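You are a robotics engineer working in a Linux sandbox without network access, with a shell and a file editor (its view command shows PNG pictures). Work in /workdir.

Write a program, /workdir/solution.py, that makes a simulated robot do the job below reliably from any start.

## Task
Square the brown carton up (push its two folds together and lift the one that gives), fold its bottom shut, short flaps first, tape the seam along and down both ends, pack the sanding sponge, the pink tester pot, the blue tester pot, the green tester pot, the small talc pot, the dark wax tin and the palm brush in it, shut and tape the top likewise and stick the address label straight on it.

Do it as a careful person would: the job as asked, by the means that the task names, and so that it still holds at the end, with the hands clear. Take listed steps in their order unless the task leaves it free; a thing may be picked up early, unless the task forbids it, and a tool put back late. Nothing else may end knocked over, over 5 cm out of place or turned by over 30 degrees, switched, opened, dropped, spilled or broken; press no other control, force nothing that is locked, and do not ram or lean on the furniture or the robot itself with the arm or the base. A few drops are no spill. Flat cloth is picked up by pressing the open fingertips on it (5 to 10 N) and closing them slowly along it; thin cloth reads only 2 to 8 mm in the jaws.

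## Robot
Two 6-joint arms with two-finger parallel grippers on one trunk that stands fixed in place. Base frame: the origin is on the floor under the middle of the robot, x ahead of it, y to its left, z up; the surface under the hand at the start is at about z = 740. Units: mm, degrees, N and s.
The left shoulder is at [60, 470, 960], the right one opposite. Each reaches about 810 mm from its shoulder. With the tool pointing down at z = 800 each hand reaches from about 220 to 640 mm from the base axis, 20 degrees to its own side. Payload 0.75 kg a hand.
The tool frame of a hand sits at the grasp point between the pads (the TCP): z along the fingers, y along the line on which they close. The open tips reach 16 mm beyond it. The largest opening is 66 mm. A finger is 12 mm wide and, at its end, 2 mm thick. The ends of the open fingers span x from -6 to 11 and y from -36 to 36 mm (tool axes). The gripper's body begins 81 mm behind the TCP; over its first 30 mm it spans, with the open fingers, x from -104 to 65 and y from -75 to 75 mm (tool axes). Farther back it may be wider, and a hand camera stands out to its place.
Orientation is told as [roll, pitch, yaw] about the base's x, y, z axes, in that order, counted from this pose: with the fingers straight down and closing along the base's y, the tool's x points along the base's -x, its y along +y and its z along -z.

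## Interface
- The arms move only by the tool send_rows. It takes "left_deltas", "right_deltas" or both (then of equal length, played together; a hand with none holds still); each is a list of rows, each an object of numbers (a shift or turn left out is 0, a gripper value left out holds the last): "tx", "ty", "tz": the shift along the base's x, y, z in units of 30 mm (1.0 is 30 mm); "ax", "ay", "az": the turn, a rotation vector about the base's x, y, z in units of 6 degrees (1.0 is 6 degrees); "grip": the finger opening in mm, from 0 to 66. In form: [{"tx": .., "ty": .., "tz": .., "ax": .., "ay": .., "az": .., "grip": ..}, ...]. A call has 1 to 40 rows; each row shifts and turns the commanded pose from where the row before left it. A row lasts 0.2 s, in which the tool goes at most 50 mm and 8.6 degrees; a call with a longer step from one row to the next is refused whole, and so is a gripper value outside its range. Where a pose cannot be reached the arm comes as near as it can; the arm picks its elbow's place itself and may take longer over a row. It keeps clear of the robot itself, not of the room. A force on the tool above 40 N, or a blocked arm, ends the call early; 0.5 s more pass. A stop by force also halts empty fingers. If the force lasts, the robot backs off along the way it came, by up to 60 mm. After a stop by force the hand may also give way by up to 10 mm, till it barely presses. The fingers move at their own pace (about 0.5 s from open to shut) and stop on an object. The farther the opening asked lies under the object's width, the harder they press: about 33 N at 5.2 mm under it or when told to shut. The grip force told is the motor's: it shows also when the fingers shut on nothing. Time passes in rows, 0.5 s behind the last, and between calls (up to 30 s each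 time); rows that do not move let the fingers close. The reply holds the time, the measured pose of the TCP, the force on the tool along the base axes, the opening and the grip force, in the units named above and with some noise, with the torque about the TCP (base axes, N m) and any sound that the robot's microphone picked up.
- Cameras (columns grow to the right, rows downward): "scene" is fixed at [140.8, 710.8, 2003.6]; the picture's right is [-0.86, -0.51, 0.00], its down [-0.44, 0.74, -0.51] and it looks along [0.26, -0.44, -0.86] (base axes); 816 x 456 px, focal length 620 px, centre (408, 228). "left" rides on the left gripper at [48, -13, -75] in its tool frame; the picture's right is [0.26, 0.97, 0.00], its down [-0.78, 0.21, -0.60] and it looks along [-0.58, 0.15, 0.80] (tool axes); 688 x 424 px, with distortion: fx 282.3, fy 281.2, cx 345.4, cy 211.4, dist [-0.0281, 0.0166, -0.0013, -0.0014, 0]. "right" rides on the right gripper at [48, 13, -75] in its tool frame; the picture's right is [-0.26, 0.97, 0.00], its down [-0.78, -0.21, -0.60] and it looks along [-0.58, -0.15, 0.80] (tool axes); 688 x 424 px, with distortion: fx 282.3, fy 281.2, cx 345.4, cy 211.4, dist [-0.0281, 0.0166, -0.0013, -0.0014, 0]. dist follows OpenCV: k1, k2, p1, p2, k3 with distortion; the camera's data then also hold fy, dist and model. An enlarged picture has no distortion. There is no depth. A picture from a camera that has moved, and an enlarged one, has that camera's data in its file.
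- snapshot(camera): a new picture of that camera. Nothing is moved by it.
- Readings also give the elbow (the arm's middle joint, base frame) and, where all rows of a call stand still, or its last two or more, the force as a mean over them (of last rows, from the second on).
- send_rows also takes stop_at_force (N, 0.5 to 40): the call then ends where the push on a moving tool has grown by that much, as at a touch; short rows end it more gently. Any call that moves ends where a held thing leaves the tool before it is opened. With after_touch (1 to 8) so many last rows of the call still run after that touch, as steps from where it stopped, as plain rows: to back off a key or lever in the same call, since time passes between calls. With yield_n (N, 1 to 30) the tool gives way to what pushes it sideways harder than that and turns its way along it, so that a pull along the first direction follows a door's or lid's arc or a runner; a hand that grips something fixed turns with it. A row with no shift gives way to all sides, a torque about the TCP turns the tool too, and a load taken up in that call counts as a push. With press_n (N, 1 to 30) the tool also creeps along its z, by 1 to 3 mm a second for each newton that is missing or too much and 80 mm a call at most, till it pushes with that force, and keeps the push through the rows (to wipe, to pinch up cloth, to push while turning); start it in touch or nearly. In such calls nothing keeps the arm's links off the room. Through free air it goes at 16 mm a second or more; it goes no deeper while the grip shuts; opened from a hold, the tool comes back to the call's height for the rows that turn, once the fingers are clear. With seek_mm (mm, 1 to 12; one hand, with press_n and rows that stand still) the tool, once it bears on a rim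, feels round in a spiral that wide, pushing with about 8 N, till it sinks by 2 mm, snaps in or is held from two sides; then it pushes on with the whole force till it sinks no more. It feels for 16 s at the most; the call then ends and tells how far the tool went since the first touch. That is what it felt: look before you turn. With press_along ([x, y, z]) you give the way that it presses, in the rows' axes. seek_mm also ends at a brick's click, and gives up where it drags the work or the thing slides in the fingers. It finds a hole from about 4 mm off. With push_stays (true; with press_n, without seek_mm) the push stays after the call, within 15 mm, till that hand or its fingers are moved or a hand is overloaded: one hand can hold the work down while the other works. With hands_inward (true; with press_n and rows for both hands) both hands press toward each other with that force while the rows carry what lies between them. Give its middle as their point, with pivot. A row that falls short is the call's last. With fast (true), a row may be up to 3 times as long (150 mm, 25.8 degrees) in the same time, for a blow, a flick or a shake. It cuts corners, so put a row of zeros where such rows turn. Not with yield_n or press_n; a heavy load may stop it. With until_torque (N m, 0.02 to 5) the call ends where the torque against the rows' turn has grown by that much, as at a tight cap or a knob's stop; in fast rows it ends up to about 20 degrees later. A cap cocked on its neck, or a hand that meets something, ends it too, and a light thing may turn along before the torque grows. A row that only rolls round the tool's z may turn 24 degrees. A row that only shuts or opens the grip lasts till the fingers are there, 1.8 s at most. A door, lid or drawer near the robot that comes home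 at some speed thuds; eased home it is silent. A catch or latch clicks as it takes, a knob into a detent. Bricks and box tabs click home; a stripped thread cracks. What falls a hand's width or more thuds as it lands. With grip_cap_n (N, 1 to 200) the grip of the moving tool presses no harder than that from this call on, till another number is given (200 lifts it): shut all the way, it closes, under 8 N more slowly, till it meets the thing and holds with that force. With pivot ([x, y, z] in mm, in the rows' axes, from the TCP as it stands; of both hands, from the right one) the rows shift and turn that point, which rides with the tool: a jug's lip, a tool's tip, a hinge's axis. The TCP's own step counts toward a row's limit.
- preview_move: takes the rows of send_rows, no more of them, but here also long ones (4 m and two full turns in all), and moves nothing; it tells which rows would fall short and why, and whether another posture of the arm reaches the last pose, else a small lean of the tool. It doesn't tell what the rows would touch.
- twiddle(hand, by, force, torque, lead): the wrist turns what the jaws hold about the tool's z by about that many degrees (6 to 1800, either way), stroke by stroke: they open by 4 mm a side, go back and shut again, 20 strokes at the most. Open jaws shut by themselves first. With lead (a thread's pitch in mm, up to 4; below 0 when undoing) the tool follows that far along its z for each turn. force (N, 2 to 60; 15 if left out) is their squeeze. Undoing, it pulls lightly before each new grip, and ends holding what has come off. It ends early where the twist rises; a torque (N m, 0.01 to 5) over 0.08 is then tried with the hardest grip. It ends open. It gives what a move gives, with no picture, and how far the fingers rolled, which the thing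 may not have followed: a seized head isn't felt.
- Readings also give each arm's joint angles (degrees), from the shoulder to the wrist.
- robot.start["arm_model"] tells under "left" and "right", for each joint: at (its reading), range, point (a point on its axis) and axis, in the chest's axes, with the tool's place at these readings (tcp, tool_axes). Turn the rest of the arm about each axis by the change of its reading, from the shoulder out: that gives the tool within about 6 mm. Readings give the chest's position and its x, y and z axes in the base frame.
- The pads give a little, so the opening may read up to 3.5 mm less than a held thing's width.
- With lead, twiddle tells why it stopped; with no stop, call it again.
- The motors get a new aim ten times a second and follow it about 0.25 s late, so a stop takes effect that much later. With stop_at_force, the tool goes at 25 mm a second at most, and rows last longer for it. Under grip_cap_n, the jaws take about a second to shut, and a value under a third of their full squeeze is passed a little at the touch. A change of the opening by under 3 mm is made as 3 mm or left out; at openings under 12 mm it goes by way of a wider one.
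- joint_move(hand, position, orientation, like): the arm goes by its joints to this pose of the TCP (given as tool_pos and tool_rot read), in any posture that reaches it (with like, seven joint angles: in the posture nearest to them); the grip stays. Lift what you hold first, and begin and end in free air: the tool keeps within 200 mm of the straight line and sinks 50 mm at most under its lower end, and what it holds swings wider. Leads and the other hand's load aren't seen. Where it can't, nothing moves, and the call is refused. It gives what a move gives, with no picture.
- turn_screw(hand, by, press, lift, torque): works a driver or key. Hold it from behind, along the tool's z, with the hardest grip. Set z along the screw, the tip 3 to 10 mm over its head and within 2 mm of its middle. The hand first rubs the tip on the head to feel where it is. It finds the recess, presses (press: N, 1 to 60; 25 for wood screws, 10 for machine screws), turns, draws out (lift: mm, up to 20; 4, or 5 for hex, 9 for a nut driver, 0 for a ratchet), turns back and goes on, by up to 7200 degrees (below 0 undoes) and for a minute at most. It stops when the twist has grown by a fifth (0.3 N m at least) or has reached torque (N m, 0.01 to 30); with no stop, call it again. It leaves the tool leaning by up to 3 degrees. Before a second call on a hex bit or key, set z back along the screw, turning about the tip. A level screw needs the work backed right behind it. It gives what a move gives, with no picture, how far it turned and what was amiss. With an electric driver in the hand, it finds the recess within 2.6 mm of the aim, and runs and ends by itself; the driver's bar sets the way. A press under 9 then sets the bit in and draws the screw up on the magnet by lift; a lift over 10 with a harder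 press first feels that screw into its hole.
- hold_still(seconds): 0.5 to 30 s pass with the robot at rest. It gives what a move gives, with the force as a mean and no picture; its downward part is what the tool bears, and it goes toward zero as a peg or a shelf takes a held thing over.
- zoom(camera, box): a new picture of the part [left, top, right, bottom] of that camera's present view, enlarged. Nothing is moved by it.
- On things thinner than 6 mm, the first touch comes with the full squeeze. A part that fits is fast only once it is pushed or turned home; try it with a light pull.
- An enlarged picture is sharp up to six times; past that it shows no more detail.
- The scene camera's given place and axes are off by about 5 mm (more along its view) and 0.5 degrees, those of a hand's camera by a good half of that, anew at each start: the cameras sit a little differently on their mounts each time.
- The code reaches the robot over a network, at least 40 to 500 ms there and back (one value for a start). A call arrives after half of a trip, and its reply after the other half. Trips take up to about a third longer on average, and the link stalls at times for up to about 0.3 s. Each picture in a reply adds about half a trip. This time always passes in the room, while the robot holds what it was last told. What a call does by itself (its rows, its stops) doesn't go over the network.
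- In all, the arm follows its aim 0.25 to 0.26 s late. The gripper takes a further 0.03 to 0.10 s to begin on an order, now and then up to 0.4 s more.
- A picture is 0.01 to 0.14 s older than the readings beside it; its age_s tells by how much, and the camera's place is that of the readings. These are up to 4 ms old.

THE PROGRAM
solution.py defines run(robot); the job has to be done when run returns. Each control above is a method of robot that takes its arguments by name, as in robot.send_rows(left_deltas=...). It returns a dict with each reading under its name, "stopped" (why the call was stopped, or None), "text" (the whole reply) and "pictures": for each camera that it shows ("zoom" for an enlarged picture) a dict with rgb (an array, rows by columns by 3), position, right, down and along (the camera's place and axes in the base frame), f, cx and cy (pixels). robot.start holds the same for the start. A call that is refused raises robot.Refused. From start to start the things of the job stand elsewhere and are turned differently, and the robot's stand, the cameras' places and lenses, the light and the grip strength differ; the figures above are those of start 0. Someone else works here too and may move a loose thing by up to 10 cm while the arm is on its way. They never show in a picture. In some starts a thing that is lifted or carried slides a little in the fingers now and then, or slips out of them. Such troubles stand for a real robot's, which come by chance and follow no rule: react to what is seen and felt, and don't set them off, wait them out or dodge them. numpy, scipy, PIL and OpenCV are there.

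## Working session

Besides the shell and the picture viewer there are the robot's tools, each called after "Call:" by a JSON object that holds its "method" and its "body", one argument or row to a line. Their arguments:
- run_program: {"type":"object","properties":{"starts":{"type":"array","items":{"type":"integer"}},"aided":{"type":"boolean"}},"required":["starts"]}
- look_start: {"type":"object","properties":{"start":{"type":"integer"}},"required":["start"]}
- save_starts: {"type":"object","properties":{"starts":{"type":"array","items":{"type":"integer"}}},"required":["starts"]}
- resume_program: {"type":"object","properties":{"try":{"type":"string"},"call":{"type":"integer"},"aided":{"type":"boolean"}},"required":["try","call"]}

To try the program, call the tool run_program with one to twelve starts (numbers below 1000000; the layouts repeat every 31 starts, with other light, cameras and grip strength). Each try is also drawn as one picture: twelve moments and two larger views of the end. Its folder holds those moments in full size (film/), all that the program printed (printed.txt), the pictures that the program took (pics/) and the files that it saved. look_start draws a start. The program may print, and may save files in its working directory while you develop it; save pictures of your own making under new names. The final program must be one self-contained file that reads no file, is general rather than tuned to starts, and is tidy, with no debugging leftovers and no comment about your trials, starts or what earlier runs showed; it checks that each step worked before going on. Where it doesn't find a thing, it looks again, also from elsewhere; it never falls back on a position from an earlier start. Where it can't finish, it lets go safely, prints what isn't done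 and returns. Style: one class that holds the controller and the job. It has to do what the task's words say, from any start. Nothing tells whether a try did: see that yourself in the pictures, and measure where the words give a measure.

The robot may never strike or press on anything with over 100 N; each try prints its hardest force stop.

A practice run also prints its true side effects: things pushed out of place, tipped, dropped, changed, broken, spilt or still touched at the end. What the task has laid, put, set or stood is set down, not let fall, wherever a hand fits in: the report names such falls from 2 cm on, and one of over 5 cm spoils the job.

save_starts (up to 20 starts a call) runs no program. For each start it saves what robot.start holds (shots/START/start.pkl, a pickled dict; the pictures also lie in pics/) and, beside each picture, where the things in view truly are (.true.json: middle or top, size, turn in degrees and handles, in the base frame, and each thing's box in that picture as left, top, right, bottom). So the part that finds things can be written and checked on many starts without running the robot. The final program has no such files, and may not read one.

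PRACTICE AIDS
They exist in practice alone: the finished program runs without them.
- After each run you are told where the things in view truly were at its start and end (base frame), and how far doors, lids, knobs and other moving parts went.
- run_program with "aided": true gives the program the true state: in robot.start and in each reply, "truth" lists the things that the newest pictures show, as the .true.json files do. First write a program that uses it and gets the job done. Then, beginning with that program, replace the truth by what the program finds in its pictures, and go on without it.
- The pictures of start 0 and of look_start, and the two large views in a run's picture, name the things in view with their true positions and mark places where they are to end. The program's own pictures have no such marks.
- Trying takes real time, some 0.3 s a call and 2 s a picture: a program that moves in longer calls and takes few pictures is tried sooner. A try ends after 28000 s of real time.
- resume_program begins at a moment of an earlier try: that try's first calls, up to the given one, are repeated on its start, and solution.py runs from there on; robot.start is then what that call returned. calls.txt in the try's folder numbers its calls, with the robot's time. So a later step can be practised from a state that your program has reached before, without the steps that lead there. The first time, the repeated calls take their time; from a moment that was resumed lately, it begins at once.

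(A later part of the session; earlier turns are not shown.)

```bash
cd /workdir; cut -c1-230 runs/079_start0/log.txt | grep -v '~ heard: rip'
```

```text
   0 === 0 find the things: call 0 real 0 cpu 0
   0 rough Carton(rim=array([423.3, -50. , 740. ]), yaw=-110.0, skew=2.0, folds=array([0., 0., 0., 0.]))
  80 cal [467.5 -46.1 -83.8] off [-8.5 -1.9] L [ 1.4  0.4 -0.  -3.   0.1  2.8] R [ 2.  -0.   0.5 -5.7  0.1 -1.6] 304231302434245453424
  80  tape gun [ 641. -385.] -5 sc 0.94 err [3. 5.] 2.0
  80  label [ 564. -462.] 2 sc 0.48 err [2. 1.] -91.0
  80  leaflet [696. 190.] 0 sc 0.38
  80  sanding sponge [510. 229.] -36 sc 1.08 err [ 1. -0.] -39.0
  80  pink tester pot [474. 455.] 0 sc 0.56 err [-1.  1.] 
  80  blue tester pot [326. 321.] 0 sc 0.80 err [3. 1.] 
  80  green tester pot [584. 425.] 0 sc 0.65 err [ 0. -2.] 
  80  small talc pot [492. 341.] 0 sc 0.62 err [ 1. -1.] 
  80  dark wax tin [386. 425.] 0 sc 0.73 err [ 1. -1.] 
  80  palm brush [418. 247.] 0 sc 0.76 err [ 0. -0.] 
  80 === 1 square the carton up: call 36 real 91 cpu 9
  93  palm brush [414. 253.] 0 sc 0.80 err [-4.  6.] 
 103  . palm brush l [417. 248. 874.] err [-1.  1. -0.] F [ 1. -1. -6.] gap 36.0
 103 relocate palm brush [417.8 246.9 783. ] [335.3 243.9 783. ] 38.19
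 119  approach v1 [469. -46.] -83 sk 2  sh 0.25 | [468. -46. 747.] yaw -83 N+ tilt 0 th 2 
 125  . dragged l [447. 108. 750.] err [ 7. -8. -9.] F [ 8. -6.  8.] gap 0.0 r [ 459. -190.  756.] err [19. -5. -3.] F [11. -0.  9.] gap 0.0
 130  find v2 [448. -38.] -88 sk 2  sh 0.49 | [447. -38. 748.] yaw -88 N+ tilt 0 th 2 
 130 --- push: call 61
 135  approach v3 [450. -38.] -87 sk 2  sh 0.24 | [447. -38. 747.] yaw -88 N+ tilt 0 th 2 
 143  . touch l [410. 174. 741.] err [1. 5. 1.] F [-4.  9.  3.] gap 0.0 r [ 432. -246.  747.] err [ 5. -0.  7.] F [-5. -9.  3.] gap 0.0
 146  . 22 l [410. 174. 742.] err [1. 5. 2.] F [-8. 26.  1.] gap 0.0 r [ 434. -244.  778.] err [ 7. -1.  8.] F [  0. -22.  -4.] gap 0.0
 146  >> 10 p30 [449. -36. 762.] yaw -87 N+ tilt 4 th 2 
 149  . 20 l [411. 174. 742.] err [2. 4. 2.] F [-2. 20. -0.] gap 0.0 r [ 435. -242.  807.] err [ 9. -6.  9.] F [  0. -21.  -4.] gap 0.0
 150  . 23 l [411. 174. 742.] err [2. 4. 2.] F [-6. 26. -1.] gap 0.0 r [ 436. -242.  807.] err [ 9. -6.  9.] F [ -0. -24.  -0.] gap 0.0
 150   !! stopped stopped in row 3 (right hand): the arm was blocked; the commanded pose is now the measured one
 152  >> trouble p31 [451. -35. 777.] yaw -87 N+ tilt 8 th 2 
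 152 !! LET GO <run_path>.Mishap: stopped in row 3 (right hand): the arm was blocked; the commanded pose is now the measured one ['square_up', 'push_folds', 'push_folds', 'move', 'follow']
 162  find v4 [452. -39.] -87 sk 2  sh 0.48 | [452. -38. 747.] yaw -87 N+ tilt 0 th 2 
 162 --- push: call 82
 168  approach v5 [453. -39.] -87 sk 2  sh 0.33 | [452. -38. 747.] yaw -87 N+ tilt 0 th 2 
 176  . touch l [416. 172. 740.] err [6. 4. 0.] F [-9. 14.  9.] gap 0.0 r [ 442. -248.  748.] err [ 8. -1.  8.] F [ -9. -14.   8.] gap 0.0
 179  . 22 l [417. 171. 741.] err [6. 3. 1.] F [-8. 26.  3.] gap 0.0 r [ 445. -245.  780.] err [11. -1. 10.] F [ -1. -22.  -4.] gap 0.0
 179  >> 10 p37 [456. -38. 762.] yaw -86 N+ tilt 0 th 12 
 182  . 20 l [418. 171. 741.] err [7. 3. 1.] F [-6. 23.  2.] gap 0.0 r [ 444. -236.  811.] err [11.  1. 13.] F [  1. -20.  -0.] gap 0.0
 190  >> 50 p38 [450. -48. 810.] yaw -85 N+ tilt 0 th 51 
 201  >> over p39 [457. -56. 916.] yaw -87 U- tilt 43 th 135 
 213  find v6 [452. -74.] -84 sk 73  sh 0.44 | [450. -73. 826.] yaw -84 N+ tilt 0 th 74 
 213 === 2 stand it bottom up: call 105 real 251 cpu 13
 213 tilt 36 10.84
 221  approach v7 [450. -76.] -84 sk 74  sh 0.29 | [450. -73. 826.] yaw -84 N+ tilt 0 th 74 
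 228  . pinched l [342.  36. 834.] err [ 4.  1. -1.] F [-2. 10.  4.] gap 2.2 r [ 367. -207.  831.] err [ 2. -1. -3.] F [-2. -3. -1.] gap 2.5
 247  find v8 [384.  18.] -89 sk 87 [-9. -7.  2.  1.] sh 0.46 | [381.  19. 881.] yaw -89 V- tilt 0 th 87 lb-7 rb-5
 247 === 3 crease the bottom's short flaps: call 123 real 296 cpu 14
 253  approach v9 [384.  19.] -89 sk 86 [-9. -8.  2. -3.] sh 0.27 | [381.  19. 881.] yaw -89 V- tilt 0 th 87 lb-7 rb-5
 258  . pinched l [383. 145. 981.] err [ 1.  2. -1.] F [-0.  2.  6.] gap 2.5 r [ 386. -107.  983.] err [-0. -0.  0.] F [-1. -1.  5.] gap 2.5
 283  find v10 [381.  21.] -86 sk 86 [10. 15.  0. -1.] sh 0.48 | [378.  22. 881.] yaw -87 V- tilt 0 th 86 lb12 rb12
 283 === 4 shut and tape the bottom: call 141 real 344 cpu 14
 288  approach v11 [379.  22.] -87 sk 85 [11. 10. -0. -2.] sh 0.42 | [378.  22. 881.] yaw -87 V- tilt 0 th 86 lb12 rb12
 324  . tucked l [374. 106. 880.] err [-1. -6.  2.] F [-2. -0.  2.] gap 40.0 r [384. -65. 878.] err [-3.  5.  0.] F [-2. -1.  1.] gap 40.0
 324  >> in p55 [378.  21. 881.] yaw -86 V- tilt 0 th 88 lb148 rb151
 334  find v12 [381.  20.] -85 sk 88 [89. 92. -1. -1.] sh 0.47 | [378.  21. 881.] yaw -86 V- tilt 0 th 88 lb90 rb92
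 334 taping spot 420 -50 -35 30.61
 342  approach v13 [379.  19.] -85 sk 88 [ 89. 101.  -1.  -4.] sh 0.26 | [378.  21. 881.] yaw -86 V- tilt 0 th 88 lb90 rb92
 347  . pinched l [464.  73. 968.] err [ 1.  0. -1.] F [-10.   8.  -0.] gap 2.5 r [300. -45. 982.] err [-1.  0. -1.] F [-3. -2.  2.] gap 2.5
 352  >> carried p61 [419. -49. 882.] yaw -35 V- tilt 0 th 88 lb90 rb92
 359   !! stopped stopped in row 1 (right hand): the force on the tool passed its limit at 45 N (the readings are from after the stop); the commanded pose is now the me
 367  >> pressed p62 [419. -50. 881.] yaw -34 V- tilt 0 th 88 fb90 lb90 rb92
 380  >> shut p63 [418. -51. 881.] yaw -34 V- tilt 0 th 88 fb90 bb90 lb92 rb92
 380  . shut l [388. -20. 941.] err [5. 4. 2.] F [-5. 10. 20.] gap 28.1 r [ 431. -126. 1023.] err [ 2. -2.  3.] F [ 2.  2. -5.] gap 0.0
 383  find v14 [419. -52.] -34 sk 88 [90. 89. 90. 96.] sh 0.35 | [418. -51. 881.] yaw -34 V- tilt 0 th 88 fb90 bb90 lb92 rb92
 383 --- gun: call 179
 390  tape gun [ 649. -375.] 2 sc 0.38 err [ 5. -1.] 2.0
 398  . gun r [ 474. -345.  744.] err [2. 2. 0.] F [-5. -1.  5.] gap 22.0
 410  gauge [-5.2 -0.8  2.5 -0.5 -2.4 -0.2] [0.1 0.2 0.2]
 410  gauged roller [166.  11. -45.] err [-1.  0.  1.] F [ -8. -13.  -8.] p71 c [-5. -6.  1.] tilt 0 [417. -52. 881.] yaw -34 V- tilt 0 th 88 fb90 bb90 lb92 rb92
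 416  press roller [135.   3. -51.] err [-1.  3.  1.] F [13. 14.  0.]
 422  above roller [117.  -0.  28.] err [ 1. -0.  1.] F [10. 19.  5.]
 423  landed roller [112.  -3.   9.] err [-3. -3. -4.] F [ 2.  4. -1.]
 427  50 roller [53. -5.  9.] err [ 3. -5. -4.] F [ 4.  9. 11.] p72 c [-4. -7. -2.] tilt 0 [417. -52. 881.] yaw -34 V- tilt 0 th 88 fb90 bb90 lb92 rb92
 445  -95 roller [-98.  -6.   7.] err [-3. -6. -6.] F [  8. -11.  -1.]
 450  past roller [-138.    2.   14.] err [2. 2. 1.] F [-1.  2.  0.]
 454  below roller [-124.    2.  -11.] err [11.  2.  1.] F [-3. -1. -2.] p73 c [ -6. -10.  -0.] tilt 0 [418. -52. 881.] yaw -34 V- tilt 0 th 88 fb90 bb90 lb91 rb92
 459  down roller [-125.    3.  -60.] err [11.  3.  3.] F [-5.  1.  0.] p74 c [-5. -9. -1.] tilt 0 [418. -52. 881.] yaw -34 V- tilt 0 th 88 fb90 bb90 lb91 rb92
 468  off roller [-167.   -2.   40.] err [ 4. -2. -5.] F [ 0.  0. -9.] p75 c [ -3. -11.  -1.] tilt 0 [418. -52. 881.] yaw -34 V- tilt 0 th 88 fb90 bb90 lb91 rb92
 475   ~ heard: snap
 492 taped True ['rip', 'rip', 'rip', 'rip', 'rip', 'rip', 'rip', 'rip', 'rip', 'rip', 'rip', 'snap']
 498  find v16 [420. -52.] -34 sk 89 [85. 88. 82. 84.] sh 0.52 | [418. -51. 881.] yaw -34 V- tilt 0 th 88 fb90 bb90 lb90 rb92
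 498 === 5 turn the carton over: call 239 real 604 cpu 19
 507  approach v17 [419. -53.] -35 sk 89 [85. 88. 82. 84.] sh 0.38 | [418. -52. 881.] yaw -34 V- tilt 0 th 88 fb90 bb90 lb90 rb92
 520  . pinched l [376.  67. 861.] err [-0. -3. -1.] F [-8. 16.  1.] gap 48.6 r [ 474. -178.  865.] err [ 9. -5.  3.] F [ 10. -13.  -3.] gap 48.6
 526  >> up p81 [383.  17. 970.] yaw -42 V- tilt 1 th 88 lb90 rb92
 536  >> 180 p82 [385.  22. 928.] yaw -114 V+ tilt 1 th 88 lb90 rb92
 542  >> down p83 [391.  21. 798.] yaw -113 V+ tilt 0 th 88 lb90 rb92
 551  find v18 [389.  20.] -111 sk 92 [0. 3. 0. 2.] sh 0.50 | [387.  21. 797.] yaw -112 V+ tilt 0 th 88 
 551 === 6 spread the top's flaps: call 263 real 649 cpu 20
 556  approach v19 [388.  22.] -112 sk 91 [-2. -1.  0.  0.] sh 0.30 | [387.  21. 797.] yaw -112 V+ tilt 0 th 88 
 562  . pinched l [435. 139. 899.] err [ 1.  2. -2.] F [-2.  4.  2.] gap 2.5 r [345. -94. 902.] err [1. 2. 1.] F [-3. -6.  1.] gap 2.5
 598  find v20 [378.  15.] -93 sk 93 [-24. -25. -17. -20.] sh 0.43 | [376.  15. 798.] yaw -93 V+ tilt 0 th 88 ft-20 bt-17 lt-23 rt-23
 598 === 7 pack the sanding sponge: call 284 real 690 cpu 21
 605  sanding sponge [510. 229.] -42 sc 0.99 err [ 1. -0.] -39.0
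 615  . sanding sponge l [490. 246. 852.] err [-1.  3. -4.] F [ 0.  1. -5.] gap 37.1
 616  find v21 [379.  14.] -94 sk 93 [-25. -25. -17. -20.] sh 0.40 | [377.  16. 798.] yaw -93 V+ tilt 0 th 88 fb90 ft-20 bt-17 lb90 lt-23 rt-23
 632  . placed l [366. -72. 762.] err [0. 0. 1.] F [-9. 12.  3.] gap 37.1
 639   in p95: sanding(88,-42,760 t0 y177.0)
 639 === 8 pack the pink tester pot: call 306 real 725 cpu 21
 646  pink tester pot [478. 457.] 0 sc 0.91 err [3. 3.] 
 655  . pink tester pot l [475. 458. 874.] err [-2.  1. -1.] F [ 0. -0. -6.] gap 41.8
 656  find v22 [378.  17.] -94 sk 93 [-24. -25. -17. -20.] sh 0.48 | [374.  18. 798.] yaw -92 V+ tilt 0 th 90 bt-17 rt-23
 669  . placed l [331.   0. 777.] err [ 2.  0. -0.] F [ 8. -6.  6.] gap 41.4
 675   in p99: sanding(91,-41,760 t0 y177.0) pink(21,-57,767 t6)
 675 === 9 pack the blue tester pot: call 328 real 757 cpu 21
 681  blue tester pot [328. 323.] 0 sc 0.81 err [5. 3.] 
 688  . blue tester pot l [328. 325. 877.] err [-0.  2.  2.] F [ 1.  1. -6.] gap 42.8
 689  find v23 [378.  17.] -94 sk 93 [-25. -25. -17. -20.] sh 0.48 | [375.  18. 798.] yaw -93 V+ tilt 0 th 88 bt-17 lb90 lt-23 rt-23
 701  . placed l [423.  -6. 778.] err [-1. -0.  0.] F [-7.  9.  2.] gap 42.8
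 708   in p103: sanding(92,-41,760 t0 y177.0) pink(21,-57,767 t6) blue(15,50,767 t6)
 708 === 10 pack the green tester pot: call 348 real 787 cpu 22
 714  green tester pot [586. 425.] 0 sc 0.83 err [ 2. -2.] 
 721  . green tester pot l [586. 427. 870.] err [-0.  3. -5.] F [ 2.  0. -5.] gap 41.8
 722  find v24 [378.  19.] -93 sk 91 [-25. -26. -17. -19.] sh 0.47 | [376.  18. 798.] yaw -93 V+ tilt 0 th 88 ft-20 bt-17 rt-23
 736  . placed l [379.  -2. 774.] err [ 2. -2.  2.] F [-3.  4.  3.] gap 41.8
 742   in p107: sanding(93,-41,760 t0 y177.0) pink(23,-58,767 t6) blue(17,58,767 t6) green(25,-0,768 t7)
 742 === 11 pack the small talc pot: call 368 real 817 cpu 22
 748  small talc pot [494. 341.] 0 sc 0.89 err [ 3. -1.] 
 756  . small talc pot l [492. 342. 874.] err [-2.  1. -1.] F [ 1. -1. -6.] gap 50.4
 757  find v25 [378.  17.] -93 sk 92 [-24. -25. -17. -20.] sh 0.50 | [375.  18. 798.] yaw -93 V+ tilt 0 th 88 bt-17 lt-23 rt-23
 769  . placed l [353.  41. 776.] err [-1. -0.  1.] F [-8.  9.  2.] gap 50.4
 776   in p111: sanding(92,-41,760 t0 y177.0) pink(24,-60,768 t6) blue(16,58,767 t6) green(23,0,768 t7) small(-16,-31,767 t5)
 776 === 12 pack the dark wax tin: call 388 real 848 cpu 23
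 781  dark wax tin [362. 473.] 0 sc 0.41 err [8. 3.] 
 796  dark wax tin [358. 471.] 0 sc 0.77 err [4. 1.] 
 800  dark wax tin [360. 471.] 0 sc 0.79 err [6. 1.] 
 808  . dark wax tin l [359. 471. 858.] err [-1.  0.  1.] F [ 1.  0. -8.] gap 52.9
 809  find v26 [378.  17.] -93 sk 93 [-25. -25. -17. -20.] sh 0.51 | [376.  18. 798.] yaw -93 V+ tilt 0 th 88 ft-20 bt-17 rt-23
 825  . placed l [426. -70. 773.] err [6. 2. 8.] F [-8. 11.  9.] gap 52.6
 832   in p119: sanding(93,-40,760 t0 y179.0) pink(22,-58,768 t6) blue(18,60,767 t6) green(20,8,767 t6) small(-16,-27,767 t5) dark(84,54,760 t0)
 832 === 13 pack the palm brush: call 418 real 896 cpu 24
 844  palm brush [343. 246.] 0 sc 0.78 err [11.  7.] 
 852  . palm brush l [334. 245. 875.] err [-1.  1.  1.] F [ 0.  1. -5.] gap 36.0
 853  find v27 [382.  17.] -95 sk 91 [-24. -26. -17. -20.] sh 0.42 | [380.  16. 798.] yaw -95 V+ tilt 0 th 88 bt-17 lb90 lt-23 rt-23
 865  . placed l [412.  29. 774.] err [3. 2. 1.] F [-5.  6.  3.] gap 36.0
 871   in p123: sanding(96,-41,760 t0 y179.0) pink(28,-65,768 t7) blue(17,56,767 t6) green(21,4,767 t6) small(-14,-38,767 t5) dark(84,53,760 t0) palm(-19,30,767 t6)
 871 === 14 make room for the flaps: call 439 real 932 cpu 24
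 872  find v28 [382.  15.] -95 sk 93 [-24. -25. -17. -19.] sh 0.44 | [380.  16. 798.] yaw -95 V+ tilt 0 th 88 ft-20 bt-17 lt-23 rt-23
 886   in p126: sanding(93,-41,760 t0 y179.0) pink(29,-66,768 t7) blue(15,56,767 t6) green(20,4,767 t6) small(-9,-34,765 t0) dark(81,52,760 t0) palm(-19,30,767 t6)
 892  find v29 [382.  15.] -95 sk 93 [-24. -25. -17. -20.] sh 0.45 | [380.  16. 798.] yaw -95 V+ tilt 0 th 88 ft-20 bt-17 lt-23 rt-23
 892 === 15 shut and tape the top: call 452 real 952 cpu 25
 900  approach v30 [381.  16.] -95 sk 92 [-24. -25. -18. -20.] sh 0.38 | [380.  16. 798.] yaw -95 V+ tilt 0 th 88 ft-20 bt-17 lt-23 rt-23
 937  . tucked l [388. 100. 796.] err [-2. -6.  1.] F [-2. -0.  2.] gap 40.0 r [370. -69. 796.] err [-3.  6. -0.] F [-2. -0.  2.] gap 40.0
 937  >> in p132 [380.  16. 797.] yaw -95 V+ tilt 0 th 88 lb90 lt148 rb90 rt150
 947  find v31 [382.  15.] -95 sk 93 [ 88.  30. -17. -20.] sh 0.52 | [380.  16. 797.] yaw -95 V+ tilt 0 th 88 ft-20 bt-17 lt90 rt92
 947  >> trouble p136 [380.  16. 797.] yaw -95 V+ tilt 0 th 88 ft-20 bt-17 lt90 rt92
 947 !! LET GO <run_path>.Mishap: a short flap has sprung up again ['seal', 'tuck_short_flaps']
 954  find v32 [382.  14.] -95 sk 93 [ 87.  30. -17. -20.] sh 0.53 | [380.  16. 797.] yaw -95 V+ tilt 0 th 88 ft-20 bt-17 lt90 rt92
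 963  approach v33 [380.  16.] -96 sk 93 [ 87.  30. -16. -20.] sh 0.38 | [380.  16. 797.] yaw -95 V+ tilt 0 th 88 ft-20 bt-17 lt90 rt92
 999  . tucked l [390. 100. 798.] err [-0. -6.  3.] F [-2.  1.  2.] gap 40.0 r [373. -71. 796.] err [0. 6. 1.] F [-2.  0.  2.] gap 40.0
 999  >> in p142 [380.  16. 797.] yaw -95 V+ tilt 0 th 88 lb90 lt146 rb90 rt151
1009  find v34 [382.  14.] -96 sk 93 [ 88.  30. -17. -19.] sh 0.53 | [380.  16. 797.] yaw -95 V+ tilt 0 th 88 ft-20 bt-17 lt90 rt92
1009  >> trouble p146 [380.  16. 797.] yaw -95 V+ tilt 0 th 88 ft-20 bt-17 lt90 rt92
1009 !! LET GO <run_path>.Mishap: a short flap has sprung up again ['seal', 'tuck_short_flaps']
1015 st
    return super().persist(step)
           ~~~~~~~~~~~~~~~^^^^^^
  File "solution.py", line 1829, in persist
    self.let_go()
    ~~~~~~~~~~~^^
  File "solution.py", line 1917, in let_go
    def let_go(s): s.dev_log('!! LET GO',traceback.format_exc().strip().split('\n')[-1][:150],[f.name for f in traceback.extract_tb(__import__('sys').exc_info()[2])][1:]); super().let_go(); s.fails+=1; assert s.fails<s.MAXFAIL,'to
                                                                                                                                                                                                                 ^^^^^^^^^^^^^^^^^
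AssertionError: too many troubles

1015 END real 1104.67
```

```bash
cd /workdir; cat > dev/lg.sh <<'E'
#!/bin/bash
# lg.sh run start [from-step]
awk -v s="=== ${3:-0} " 'index($0,s){p=1} p' runs/$1_start$2/log.txt | grep -v '~ heard: rip' | grep -E '^ *[0-9]+ ' | sed -e 's/the commanded pose is now.*\[/[/; s/<run_path>.Mishap://; s/(the readings are.*//; s/\.\]/]/g; s/\. / /g; s/  */ /g; s/\[ /[/g' | cut -c1-190
E
chmod +x dev/lg.sh; for s in 4 6; do echo "#### $s"; dev/lg.sh 079 $s | grep -v ' sc 0\.[5-9].*err \[-\?[0-3] -\?[0-3]\]'; done
```

```text
#### 4
 0 === 0 find the things: call 0 real 0 cpu 0
 0 rough Carton(rim=array([356.7, -50 , 740 ]), yaw=-80.0, skew=2.0, folds=array([0., 0., 0., 0]))
 89 cal [359.5 -44.3 -74.9] off [-7.6 1.8] L [1.1 0 0.3 -3.5 1.4 0.8] R [2 0.1 0.2 -3.2 -0.7 -3.3] 414220404454139375645
 89 label [443 -458] 2 sc 0.62 err [7 4] -89.0
 89 leaflet [589 192] 0 sc 0.45
 89 sanding sponge [468 433] -30 sc 1.10 err [1 -3] 151.0
 89 pink tester pot [532 245] 0 sc 0.45 err [-7 -20] 
 105 palm brush [438 239] 0 sc 0.76 err [-4 -2] 
 105 === 1 square the carton up: call 43 real 120 cpu 10
 125 blue tester pot l [539 152 869] err [1 1 -6] F [3 -1 -6] gap 41.2
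 125 relocate blue tester pot [538.4 151.5 784 ] [379.9 356.5 784 ] 38.97
 154 dark wax tin l [350 258 857] err [-0 2 0] F [-1 0 -6] gap 51.3
 154 relocate dark wax tin [350.4 255.5 766 ] [319.9 248.5 766 ] 38.93
 173 approach v1 [365 -43] -76 sk 1 sh 0.18 | [359 -44 747] yaw -75 N+ tilt 0 th 2 
 182 dragged l [400 117 750] err [0 -3 -9] F [-8 6 6] gap 0.0 r [405 -181 754] err [5 -1 -5] F [-8 -8 9] gap 0.0
 186 find v2 [393 -35] -85 sk 2 sh 0.56 | [393 -35 748] yaw -85 N+ tilt 0 th 2 
 191 approach v3 [394 -35] -87 sk 2 sh 0.10 | [393 -35 748] yaw -85 N+ tilt 0 th 2 
 199 dragged l [402 121 750] err [2 0 -9] F [-10 6 8] gap 0.0 r [405 -180 754] err [5 -0 -5] F [1 0 6] gap 0.0
 203 find v4 [402 -31] -90 sk 2 sh 0.52 | [403 -31 748] yaw -89 N+ tilt 0 th 2 
 203 --- push: call 98
 209 approach v5 [405 -31] -89 sk 2 sh 0.27 | [403 -31 747] yaw -89 N+ tilt 0 th 2 
 218 touch l [369 164 751] err [-1 -13 11] F [-6 5 2] gap 0.0 r [373 -228 748] err [-1 10 8] F [-2 -2 2] gap 0.0
 222 22 l [357 138 756] err [-14 -40 16] F [-3 2 -2] gap 0.0 r [364 -195 788] err [-10 41 19] F [-1 0 -6] gap 0.0
 222 >> 10 p40 [406 -8 747] yaw -93 N+ tilt 0 th 2 
 225 20 l [358 138 757] err [-13 -39 17] F [-2 3 -2] gap 0.0 r [361 -193 813] err [-13 35 15] F [-1 -1 -7] gap 0.0
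 233 >> 50 p41 [406 -8 742] yaw -93 N+ tilt 3 th 2 
 245 >> over p42 [406 -8 747] yaw -93 N+ tilt 0 th 2 
 258 find v6 [406 -7] -94 sk 2 sh 0.60 | [406 -8 747] yaw -93 N+ tilt 1 th 2 
 258 >> trouble p46 [406 -8 747] yaw -93 N+ tilt 1 th 2 
 258 !! LET GO the carton has not stayed square ['square_up']
 267 find v7 [406 -8] -94 sk 2 sh 0.52 | [406 -8 747] yaw -93 N+ tilt 0 th 2 
 272 approach v8 [406 -8] -94 sk 2 sh 0.20 | [406 -8 748] yaw -93 N+ tilt 0 th 2 
 280 dragged l [411 122 750] err [5 2 -9] F [-7 12 8] gap 0.0 r [410 -176 754] err [4 3 -5] F [0 2 10] gap 0.0
 285 find v9 [409 -26] -90 sk 2 sh 0.54 | [409 -26 747] yaw -90 N+ tilt 0 th 2 
 285 --- push: call 140
 291 approach v10 [406 -25] -91 sk 2 sh 0.22 | [410 -26 747] yaw -90 N+ tilt 0 th 2 
 300 touch l [377 173 749] err [-1 -10 9] F [-5 4 3] gap 0.0 r [381 -221 752] err [2 11 12] F [-4 -3 2] gap 0.0
 304 22 l [364 145 755] err [-15 -38 15] F [1 -1 -2] gap 0.0 r [372 -189 791] err [-8 41 22] F [-0 1 -7] gap 0.0
 304 >> 10 p57 [411 -4 747] yaw -94 N+ tilt 0 th 2 
 307 20 l [365 145 755] err [-14 -39 15] F [2 -1 -2] gap 0.0 r [369 -186 817] err [-10 36 19] F [1 0 -7] gap 0.0
 315 >> 50 p58 [412 -6 747] yaw -94 N+ tilt 0 th 2 
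 327 >> over p59 [411 -6 747] yaw -94 N+ tilt 0 th 2 
 340 find v11 [411 -5] -94 sk 2 sh 0.52 | [411 -5 747] yaw -94 N+ tilt 0 th 2 
 340 >> trouble p63 [411 -5 747] yaw -94 N+ tilt 0 th 2 
 340 !! LET GO the carton has not stayed square ['square_up']
 350 find v12 [411 -5] -94 sk 2 sh 0.49 | [411 -5 747] yaw -94 N+ tilt 0 th 2 
 355 approach v13 [410 -1] -95 sk 2 sh 0.20 | [411 -5 747] yaw -94 N+ tilt 0 th 2 
 362 dragged l [414 125 750] err [3 1 -9] F [-8 10 10] gap 0.0 r [413 -173 754] err [2 4 -5] F [0 3 7] gap 0.0
 367 find v14 [413 -23] -90 sk 2 sh 0.54 | [414 -23 747] yaw -90 N+ tilt 0 th 2 
 367 --- push: call 182
 373 approach v15 [416 -22] -89 sk 2 sh 0.26 | [414 -23 747] yaw -90 N+ tilt 0 th 2 
 382 touch l [379 175 750] err [-4 -11 10] F [-6 4 1] gap 0.0 r [383 -221 750] err [-1 9 10] F [-5 -2 2] gap 0.0
 386 22 l [367 144 757] err [-15 -42 17] F [3 -1 -0] gap 0.0 r [375 -186 791] err [-9 42 22] F [0 -2 -7] gap 0.0
 386 >> 10 p74 [416 -2 747] yaw -94 N+ tilt 0 th 2 
 389 20 l [369 146 757] err [-14 -40 17] F [-1 1 -2] gap 0.0 r [371 -184 815] err [-12 36 17] F [0 -1 -7] gap 0.0
 397 >> 50 p75 [416 -2 742] yaw -95 N+ tilt 3 th 2 
 409 >> over p76 [416 -2 747] yaw -94 N+ tilt 0 th 2 
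 421 find v16 [415 -1] -95 sk 3 sh 0.55 | [416 -2 747] yaw -94 N+ tilt 0 th 2 
 421 >> trouble p80 [416 -2 747] yaw -95 N+ tilt 0 th 2 
 421 !! LET GO the carton has not stayed square ['square_up']
 429 st
 429 END real 440.46
#### 6
 0 === 0 find the things: call 0 real 0 cpu 0
 0 rough Carton(rim=array([306.7, -100 , 740 ]), yaw=-70.0, skew=2.0, folds=array([0., 0., 0., 0]))
 92 cal [316.2 -92 -67.5] off [-3.8 -0.1] L [0.3 -0.2 0.4 -2 0.9 -0.7] R [1.9 -0.2 0.6 -4.2 -1.8 0.5] 333023503212522354322
 92 tape gun [503 -420] 2 sc 0.95 err [4 1] 2.0
 92 leaflet [542 156] 0 sc 0.52
 92 sanding sponge [454 417] 6 sc 1.08 err [-5 -1] 6.0
 92 blue tester pot [426 301] 0 sc 0.58 err [-6 3] 
 92 green tester pot [262 193] 0 sc 0.57 err [-1 4] 
 92 palm brush [386 179] 0 sc 0.57 err [-6 1] 
 92 === 1 square the carton up: call 38 real 102 cpu 9
 106 palm brush [388 187] 0 sc 0.80 err [-4 9] 
 117 palm brush l [386 182 873] err [-0 2 -1] F [0 0 -6] gap 36.3
 117 relocate palm brush [386.3 179.2 783 ] [331 232.2 783 ] 37.97
 131 approach v1 [314 -91] -67 sk 2 sh 0.27 | [316 -92 747] yaw -68 N+ tilt 0 th 2 
 142 dragged l [393 95 752] err [1 -4 -7] F [-8 5 7] gap 0.0 r [399 -199 755] err [7 2 -4] F [-7 -6 8] gap 0.0
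 148 find v2 [388 -59] -90 sk 2 sh 0.41 | [388 -61 747] yaw -90 N+ tilt 0 th 2 
 148 --- push: call 64
 154 approach v3 [389 -58] -90 sk 1 sh 0.28 | [388 -60 747] yaw -90 N+ tilt 0 th 2 
 163 touch l [365 151 747] err [6 1 7] F [-7 16 13] gap 0.0 r [362 -271 746] err [5 -5 6] F [-6 -12 3] gap 0.0
 166 22 l [342 111 755] err [-17 -40 15] F [-3 4 3] gap 0.0 r [353 -228 789] err [-4 36 19] F [1 0 -7] gap 0.0
 166 >> 10 p30 [392 -45 747] yaw -91 N+ tilt 0 th 2 
 169 20 l [343 111 755] err [-16 -39 15] F [-0 0 0] gap 0.0 r [349 -224 814] err [-8 31 16] F [0 -0 -7] gap 0.0
 177 >> 50 p31 [402 -66 747] yaw -90 N+ tilt 0 th 2 
 189 >> over p32 [402 -66 747] yaw -90 N+ tilt 0 th 2 
 201 find v4 [401 -60] -90 sk 2 sh 0.43 | [402 -62 747] yaw -90 N+ tilt 0 th 2 
 201 >> trouble p36 [402 -62 747] yaw -90 N+ tilt 0 th 2 
 201 !! LET GO the carton has not stayed square ['square_up']
 211 find v5 [401 -59] -90 sk 2 sh 0.39 | [402 -62 747] yaw -90 N+ tilt 0 th 2 
 211 --- push: call 95
 220 approach v6 [402 -59] -90 sk 1 sh 0.34 | [402 -62 747] yaw -90 N+ tilt 0 th 2 
 227 !! stopped stopped in row 5 (left hand): the force on the tool passed its limit at 40 N 
 228 >> trouble p42 [401 -56 747] yaw -90 N+ tilt 0 th 2 
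 228 !! LET GO stopped in row 5 (left hand): the force on the tool passed its limit at 40 N 
 240 find v7 [402 -49] -90 sk 2 sh 0.41 | [403 -50 741] yaw -90 N+ tilt 3 th 2 
 240 --- push: call 111
 249 approach v8 [403 -48] -90 sk 1 sh 0.36 | [403 -50 747] yaw -90 N+ tilt 0 th 2 
 258 touch l [381 166 742] err [10 6 2] F [-6 15 6] gap 0.0 r [378 -261 742] err [5 -5 2] F [-12 -18 13] gap 0.0
 261 22 l [382 166 742] err [10 5 2] F [-3 27 7] gap 0.0 r [383 -257 772] err [10 -4 3] F [-3 -27 -3] gap 0.0
 261 >> 10 p48 [407 -49 761] yaw -90 N+ tilt 0 th 12 
 264 20 l [382 166 742] err [10 5 2] F [-4 26 4] gap 0.0 r [383 -247 804] err [10 -2 6] F [-2 -23 1] gap 0.0
 272 >> 50 p49 [399 -59 812] yaw -89 N+ tilt 0 th 53 
 284 >> over p50 [405 -71 913] yaw -89 U- tilt 45 th 135 
 296 find v9 [396 -73] -87 sk 88 sh 0.36 | [395 -72 829] yaw -87 N+ tilt 0 th 90 
 296 === 2 stand it bottom up: call 134 real 327 cpu 15
 296 tilt 52 -2.77
 306 approach v10 [389 -72] -87 sk 89 sh 0.18 | [395 -73 829] yaw -87 N+ tilt 0 th 90 
 316 pinched l [291 45 832] err [3 2 -2] F [-0 -0 3] gap 2.4 r [306 -200 836] err [4 1 1] F [-0 -3 5] gap 2.5
 316 !! limit right [32.2 53 30.2 49.6 128.2 43.2] ['persist', 'persist', 'stand', 'move']
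 324 !! limit right [32.2 52.8 31.4 49 127.6 42.3] ['persist', 'stand', 'lower_carton', 'move']
 336 find v11 [366 14] -94 sk 90 [-5 -4 -0 0] sh 0.37 | [365 15 881] yaw -94 V- tilt 0 th 90 lb-6 rb-6
 336 === 3 crease the bottom's short flaps: call 153 real 376 cpu 16
 344 approach v12 [364 17] -94 sk 90 [-7 -7 -0 -4] sh 0.27 | [365 15 881] yaw -94 V- tilt 0 th 90 lb-6 rb-6
 350 pinched l [375 140 983] err [2 1 -0] F [0 3 6] gap 2.4 r [361 -112 983] err [3 -1 0] F [-0 -3 5] gap 2.5
 376 find v13 [363 20] -86 sk 85 [14 15 1 1] sh 0.43 | [362 21 881] yaw -86 V- tilt 0 th 85 lb13 rb12
 376 === 4 shut and tape the bottom: call 171 real 417 cpu 17
 382 approach v14 [362 22] -85 sk 84 [11 12 0 -9] sh 0.36 | [362 21 881] yaw -86 V- tilt 0 th 85 lb13 rb12
 419 tucked l [356 103 882] err [-1 -8 4] F [-2 0 1] gap 40.0 r [369 -63 879] err [-1 8 2] F [-2 -1 2] gap 40.0
 419 >> in p66 [361 18 881] yaw -85 V- tilt 0 th 88 lb146 rb146
 430 find v15 [363 17] -84 sk 87 [89 90 -1 0] sh 0.30 | [361 18 881] yaw -85 V- tilt 0 th 88 lb89 rb89
 439 find v16 [362 17] -84 sk 88 [92 90 -0 1] sh 0.33 | [361 18 881] yaw -85 V- tilt 0 th 88 lb89 rb89
 439 taping spot 380 -80 -40 28.38
 450 approach v17 [362 18] -84 sk 86 [93 87 1 -1] sh 0.32 | [361 18 881] yaw -85 V- tilt 0 th 88 lb89 rb89
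 456 pinched l [444 70 960] err [2 -0 -9] F [8 -6 -0] gap 2.5 r [283 -49 976] err [-0 -0 -8] F [4 5 2] gap 2.4
 462 >> carried p77 [377 -80 889] yaw -39 V- tilt 0 th 88 lb89 rb89
 471 !! stopped stopped in row 19 (right hand): the force on the tool passed its limit at 40 N 
 475 >> trouble p78 [406 -52 881] yaw -39 V- tilt 0 th 88 fb19 bb3 lb89 rb89
 475 !! LET GO stopped in row 19 (right hand): the force on the tool passed its limit at 40 N 
 480 st
 480 END real 514.24
```

```bash
cd /workdir; for s in 19 9 13; do echo "#### $s"; dev/lg.sh 079 $s | grep -v ' sc 0\.[5-9].*err \[-\?[0-3] -\?[0-3]\]' | grep -v -e approach -e rough; done
```

```text
#### 19
 0 === 0 find the things: call 0 real 0 cpu 0
 88 cal [299.2 4.1 -73.6] off [-2.4 4.2] L [-0.6 -0.2 0.1 0.8 1.8 0 ] R [0.4 0.2 -0.9 0.8 1.5 2.4] 221130202251020213424
 88 tape gun [505 -316] 2 sc 0.96 err [4 0] 2.0
 88 label [403 -408] -4 sc 0.51 err [4 1] -95.0
 88 leaflet [545 256] 0 sc 0.51
 88 blue tester pot [302 407] 0 sc 0.86 err [-4 -2] 
 88 green tester pot [534 -61] 0 sc 0.40 err [-5 1] 
 104 green tester pot [534 -61] 0 sc 0.48 err [-5 1] 
 122 green tester pot [534 -61] 0 sc 0.38 err [-5 1] 
 122 >> trouble p32 no box
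 122 !! LET GO the green tester pot is not to be seen ['survey', 'find_good', 'search']
 133 find v1 [299 4] -74 sk 2 sh 0.42 | [299 4 747] yaw -74 N+ tilt 0 th 2 
 220 cal [299 3.2 -73.3] off [-2.6 3.4] L [-0.6 -0.2 0 0.8 1.9 0.1] R [0.5 0 -0.7 0.7 1.4 2.4] 522010102251120474325
 220 tape gun [505 -317] 2 sc 0.99 err [5 0] 2.0
 220 label [402 -409] -4 sc 0.49 err [3 1] -95.0
 220 leaflet [544 251] 0 sc 0.42
 220 sanding sponge [480 254] 84 sc 1.03 err [-2 1] -97.0
 220 blue tester pot [302 406] 0 sc 0.82 err [-4 -2] 
 220 green tester pot [536 -58] 0 sc 0.60 err [-3 5] 
 220 small talc pot [216 362] 0 sc 0.65 err [-4 -1] 
 220 palm brush [402 350] 0 sc 0.88 err [-6 -2] 
 220 === 1 square the carton up: call 99 real 236 cpu 19
 246 sanding sponge l [478 225 855] err [1 -3 -1] F [1 -1 -6] gap 37.1
 246 relocate sanding sponge [480.2 252.1 765 ] [403 467.1 765 ] 38.85
 266 green tester pot [526 -50] 0 sc 0.32 err [-13 13] 
 282 green tester pot [534 -56] 0 sc 0.29 err [-5 7] 
 297 green tester pot [530 -52] 0 sc 0.31 err [-9 11] 
 306 >> trouble p70 [299 3 748] yaw -74 N+ tilt 0 th 2 
 306 !! LET GO the green tester pot is not where it seems to be ['square_up', 'relocate', 'pick']
 317 find v2 [299 3] -73 sk 2 sh 0.46 | [299 3 747] yaw -74 N+ tilt 0 th 2 
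 324 green tester pot [534 -56] 0 sc 0.31 err [-5 7] 
 340 green tester pot [528 -50] 0 sc 0.33 err [-11 13] 
 355 green tester pot [530 -52] 0 sc 0.30 err [-9 11] 
 365 >> trouble p86 [299 3 747] yaw -74 N+ tilt 0 th 2 
 365 !! LET GO the green tester pot is not where it seems to be ['square_up', 'relocate', 'pick']
 371 st
 371 END real 389.78
#### 9
 0 === 0 find the things: call 0 real 0 cpu 0
 75 cal [420.4 60.4 -86.7] off [-10.7 4.2] L [1.4 -0.2 0.5 -4.4 2.1 0.2] R [0.5 -0.3 0.1 0.3 1.7 0.7] 413241314503443415332
 75 tape gun [598 -265] 2 sc 0.90 err [6 1] 2.0
 75 label [512 -363] 4 sc 0.58 err [5 1] -87.0
 75 leaflet [636 357] -4 sc 0.47
 75 sanding sponge [417 382] 72 sc 1.07 err [0 0] 69.0
 75 pink tester pot [321 352] 0 sc 0.58 err [-1 7] 
 75 palm brush [261 274] 0 sc 0.62 err [1 -9] 
 75 === 1 square the carton up: call 37 real 88 cpu 9
 96 sanding sponge l [427 405 857] err [1 0 1] F [0 0 -6] gap 36.6
 96 relocate sanding sponge [418.6 381.6 765 ] [417.1 374.6 765 ] 37.52
 117 palm brush l [262 273 874] err [1 -1 -0] F [0 -2 -6] gap 36.0
 117 relocate palm brush [260.6 273.6 783 ] [405.1 554.6 783 ] 38.23
 130 --- push: call 65
 139 !! stopped stopped in row 5 (left hand): the force on the tool passed its limit at 43 N 
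 141 >> trouble p26 [421 64 747] yaw -88 N+ tilt 0 th 2 
 141 !! LET GO stopped in row 5 (left hand): the force on the tool passed its limit at 43 N 
 152 find v2 [420 72] -86 sk 2 sh 0.39 | [419 72 747] yaw -86 N+ tilt 0 th 2 
 152 --- push: call 80
 167 touch l [388 285 741] err [12 6 1] F [-5 12 10] gap 0.0 r [409 -136 743] err [6 0 3] F [-5 -14 4] gap 0.0
 170 22 l [389 284 741] err [12 5 1] F [-3 26 8] gap 0.0 r [412 -132 776] err [9 2 7] F [1 -22 -4] gap 0.0
 170 >> 10 p32 [428 76 762] yaw -88 N+ tilt 0 th 13 
 173 20 l [389 283 741] err [13 4 1] F [-6 23 3] gap 0.0 r [412 -122 807] err [9 4 9] F [2 -19 -0] gap 0.0
 180 >> 50 p33 [419 64 810] yaw -87 N+ tilt 0 th 51 
 192 >> over p34 [425 52 913] yaw -86 N+ tilt 45 th 135 
 204 find v4 [418 50] -85 sk 89 sh 0.39 | [418 50 829] yaw -85 N+ tilt 0 th 89 
 204 === 2 stand it bottom up: call 103 real 230 cpu 12
 204 tilt 44 9.75
 217 pinched l [308 163 833] err [1 1 -1] F [-4 3 4] gap 2.3 r [330 -81 833] err [1 -0 -1] F [-2 -6 1] gap 2.5
 234 find v6 [367 20] -89 sk 90 [-9 -6 -1 0] sh 0.33 | [367 19 881] yaw -89 V- tilt 0 th 88 lb-6 rb-7
 234 === 3 crease the bottom's short flaps: call 122 real 273 cpu 13
 244 pinched l [366 145 982] err [1 -0 -0] F [-1 2 4] gap 2.4 r [370 -105 982] err [1 -0 -1] F [2 3 7] gap 2.5
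 268 find v8 [369 23] -87 sk 88 [14 12 -1 -0] sh 0.32 | [367 22 881] yaw -88 V- tilt 0 th 87 lb12 rb12
 268 === 4 shut and tape the bottom: call 140 real 318 cpu 14
 308 tucked l [363 107 879] err [-2 -7 1] F [-1 -1 2] gap 40.0 r [372 -62 879] err [-1 6 1] F [-2 -0 2] gap 40.0
 308 >> in p50 [368 22 881] yaw -88 V- tilt 0 th 89 lb150 rb149
 318 find v10 [369 23] -88 sk 90 [91 86 -2 -1] sh 0.41 | [368 22 881] yaw -88 V- tilt 0 th 89 lb92 rb91
 318 taping spot 360 -10 -30 21.62
 331 pinched l [452 71 968] err [1 -1 -0] F [-9 7 -0] gap 2.5 r [284 -37 981] err [-1 2 -2] F [0 0 4] gap 2.4
 336 >> carried p56 [365 -9 881] yaw -29 V- tilt 0 th 90 lb91 rb91
 344 !! stopped stopped in row 18 (right hand): the force on the tool passed its limit at 40 N 
 348 >> trouble p57 [378 12 880] yaw -28 V- tilt 0 th 88 fb22 bb4 lb91 rb91
 348 !! LET GO stopped in row 18 (right hand): the force on the tool passed its limit at 40 N 
 356 find v12 [381 15] -28 sk 88 [91 88 10 2] sh 0.38 | [378 17 881] yaw -27 V- tilt 0 th 88 fb10 lb91 rb91
 356 taping spot 360 -10 -30 21.62
 367 pinched l [386 113 967] err [5 2 -2] F [1 0 0] gap 2.5 r [397 -85 984] err [1 -3 1] F [-2 -2 -0] gap 2.8
 370 >> carried p63 [357 -7 882] yaw -30 V- tilt 1 th 88 lb91 rb91
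 384 >> pressed p64 [360 -5 881] yaw -28 V- tilt 0 th 88 fb90 lb91 rb91
 396 >> shut p65 [358 -8 881] yaw -28 V- tilt 0 th 88 fb90 bb90 lb92 rb91
 396 shut l [324 15 942] err [3 3 2] F [1 -2 28] gap 27.3 r [376 -82 1016] err [0 0 -3] F [1 2 -4] gap 0.0
 400 find v14 [361 -7] -29 sk 88 [90 89 57 91] sh 0.38 | [358 -8 881] yaw -28 V- tilt 0 th 88 fb90 bb90 lb92 rb91
 400 >> trouble p68 [358 -8 881] yaw -28 V- tilt 0 th 88 fb90 bb90 lb92 rb91
 400 !! LET GO the long flaps are not down ['seal', 'shut_long_flaps']
 405 st
 405 END real 490.12
#### 13
 0 === 0 find the things: call 0 real 0 cpu 0
 74 cal [495.6 69.3 -90.4] off [-1.2 -0.7] L [-0 0.6 -0.5 0.4 -0.3 -2.6] R [-0.7 0.2 -0.2 1.6 0.3 -0.1] 425351603534636334345
 74 leaflet [699 293] 0 sc 0.20
 89 leaflet [699 291] 0 sc 0.38
 89 sanding sponge [633 354] -90 sc 1.13 err [-1 0] -87.0
 89 pink tester pot [459 506] 0 sc 0.54 err [-5 -10] 
 89 palm brush [579 450] 0 sc 0.70 err [-5 -8] 
 89 === 1 square the carton up: call 44 real 102 cpu 10
 99 blue tester pot [451 328] 0 sc 0.03 err [-15 -10] 
 125 blue tester pot l [463 342 875] err [-2 2 0] F [1 -1 -6] gap 42.0
 125 relocate blue tester pot [465 340.4 784 ] [390.5 393.4 784 ] 38.96
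 148 dragged l [454 217 749] err [14 -1 -10] F [11 -3 8] gap 0.0 r [459 -84 754] err [19 -2 -5] F [12 5 8] gap 0.0
 154 find v2 [447 68] -90 sk 2 sh 0.51 | [446 68 748] yaw -90 N+ tilt 0 th 2 
 154 --- push: call 79
 159 !! stopped stopped in row 4 (right hand): the force on the tool passed its limit at 40 N 
 162 >> trouble p38 [446 67 747] yaw -90 N+ tilt 0 th 2 
 162 !! LET GO stopped in row 4 (right hand): the force on the tool passed its limit at 40 N 
 172 find v4 [447 68] -90 sk 2 sh 0.53 | [446 68 748] yaw -90 N+ tilt 0 th 2 
 172 --- push: call 91
 183 touch l [421 283 739] err [4 6 -1] F [-6 10 7] gap 0.0 r [418 -138 741] err [2 1 1] F [-1 -8 3] gap 0.0
 187 22 l [422 281 739] err [5 4 -1] F [-1 23 4] gap 0.0 r [420 -136 773] err [3 1 4] F [-1 -21 -5] gap 0.0
 187 >> 10 p44 [452 69 763] yaw -91 N+ tilt 0 th 13 
 189 20 l [422 280 739] err [5 3 -1] F [-4 21 2] gap 0.0 r [419 -127 802] err [3 1 4] F [0 -20 -1] gap 0.0
 197 >> 50 p45 [443 57 809] yaw -90 N+ tilt 0 th 50 
 208 >> over p46 [444 46 914] yaw -89 U- tilt 44 th 135 
 220 find v6 [442 49] -89 sk 88 sh 0.41 | [441 48 829] yaw -88 N+ tilt 0 th 87 
 220 === 2 stand it bottom up: call 113 real 249 cpu 14
 220 tilt 36 10.01
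 233 find v8 [442 49] -89 sk 88 sh 0.39 | [441 48 829] yaw -88 N+ tilt 0 th 87 
 246 find v10 [442 49] -89 sk 88 sh 0.37 | [441 48 829] yaw -88 N+ tilt 0 th 87 
 258 find v12 [442 49] -89 sk 88 sh 0.38 | [441 48 829] yaw -88 N+ tilt 0 th 87 
 258 >> trouble p65 [441 48 829] yaw -88 N+ tilt 0 th 87 
 265 find v13 [442 49] -88 sk 87 sh 0.38 | [441 48 829] yaw -88 N+ tilt 0 th 87 
 265 tilt 36 9.81
 278 pinched l [339 167 833] err [2 -1 -1] F [-1 5 2] gap 2.4 r [345 -75 834] err [1 1 -0] F [-2 -6 3] gap 2.4
 295 find v15 [388 16] -90 sk 90 [-8 -5 -0 1] sh 0.38 | [386 16 881] yaw -90 V- tilt 0 th 89 lb-6 rb-6
 295 === 3 crease the bottom's short flaps: call 158 real 341 cpu 18
 305 pinched l [388 141 983] err [-0 0 -0] F [-0 1 5] gap 2.4 r [389 -109 982] err [-0 -0 -1] F [-1 -1 3] gap 2.4
 331 find v17 [387 20] -87 sk 87 [11 14 -0 -0] sh 0.37 | [385 20 881] yaw -88 V- tilt 0 th 86 lb12 rb12
 331 === 4 shut and tape the bottom: call 176 real 387 cpu 19
 373 tucked l [380 105 880] err [-3 -6 2] F [-2 1 1] gap 39.9 r [391 -65 880] err [-1 6 3] F [-2 -1 1] gap 39.9
 373 >> in p81 [384 19 881] yaw -87 V- tilt 0 th 88 lb150 rb149
 383 find v19 [387 17] -87 sk 88 [89 31 -1 0] sh 0.40 | [384 19 881] yaw -87 V- tilt 0 th 88 lb91 rb91
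 383 >> trouble p85 [384 19 881] yaw -87 V- tilt 0 th 88 lb91 rb91
 383 !! LET GO a short flap has sprung up again ['seal', 'tuck_short_flaps']
 388 st
 388 END real 437.62
```

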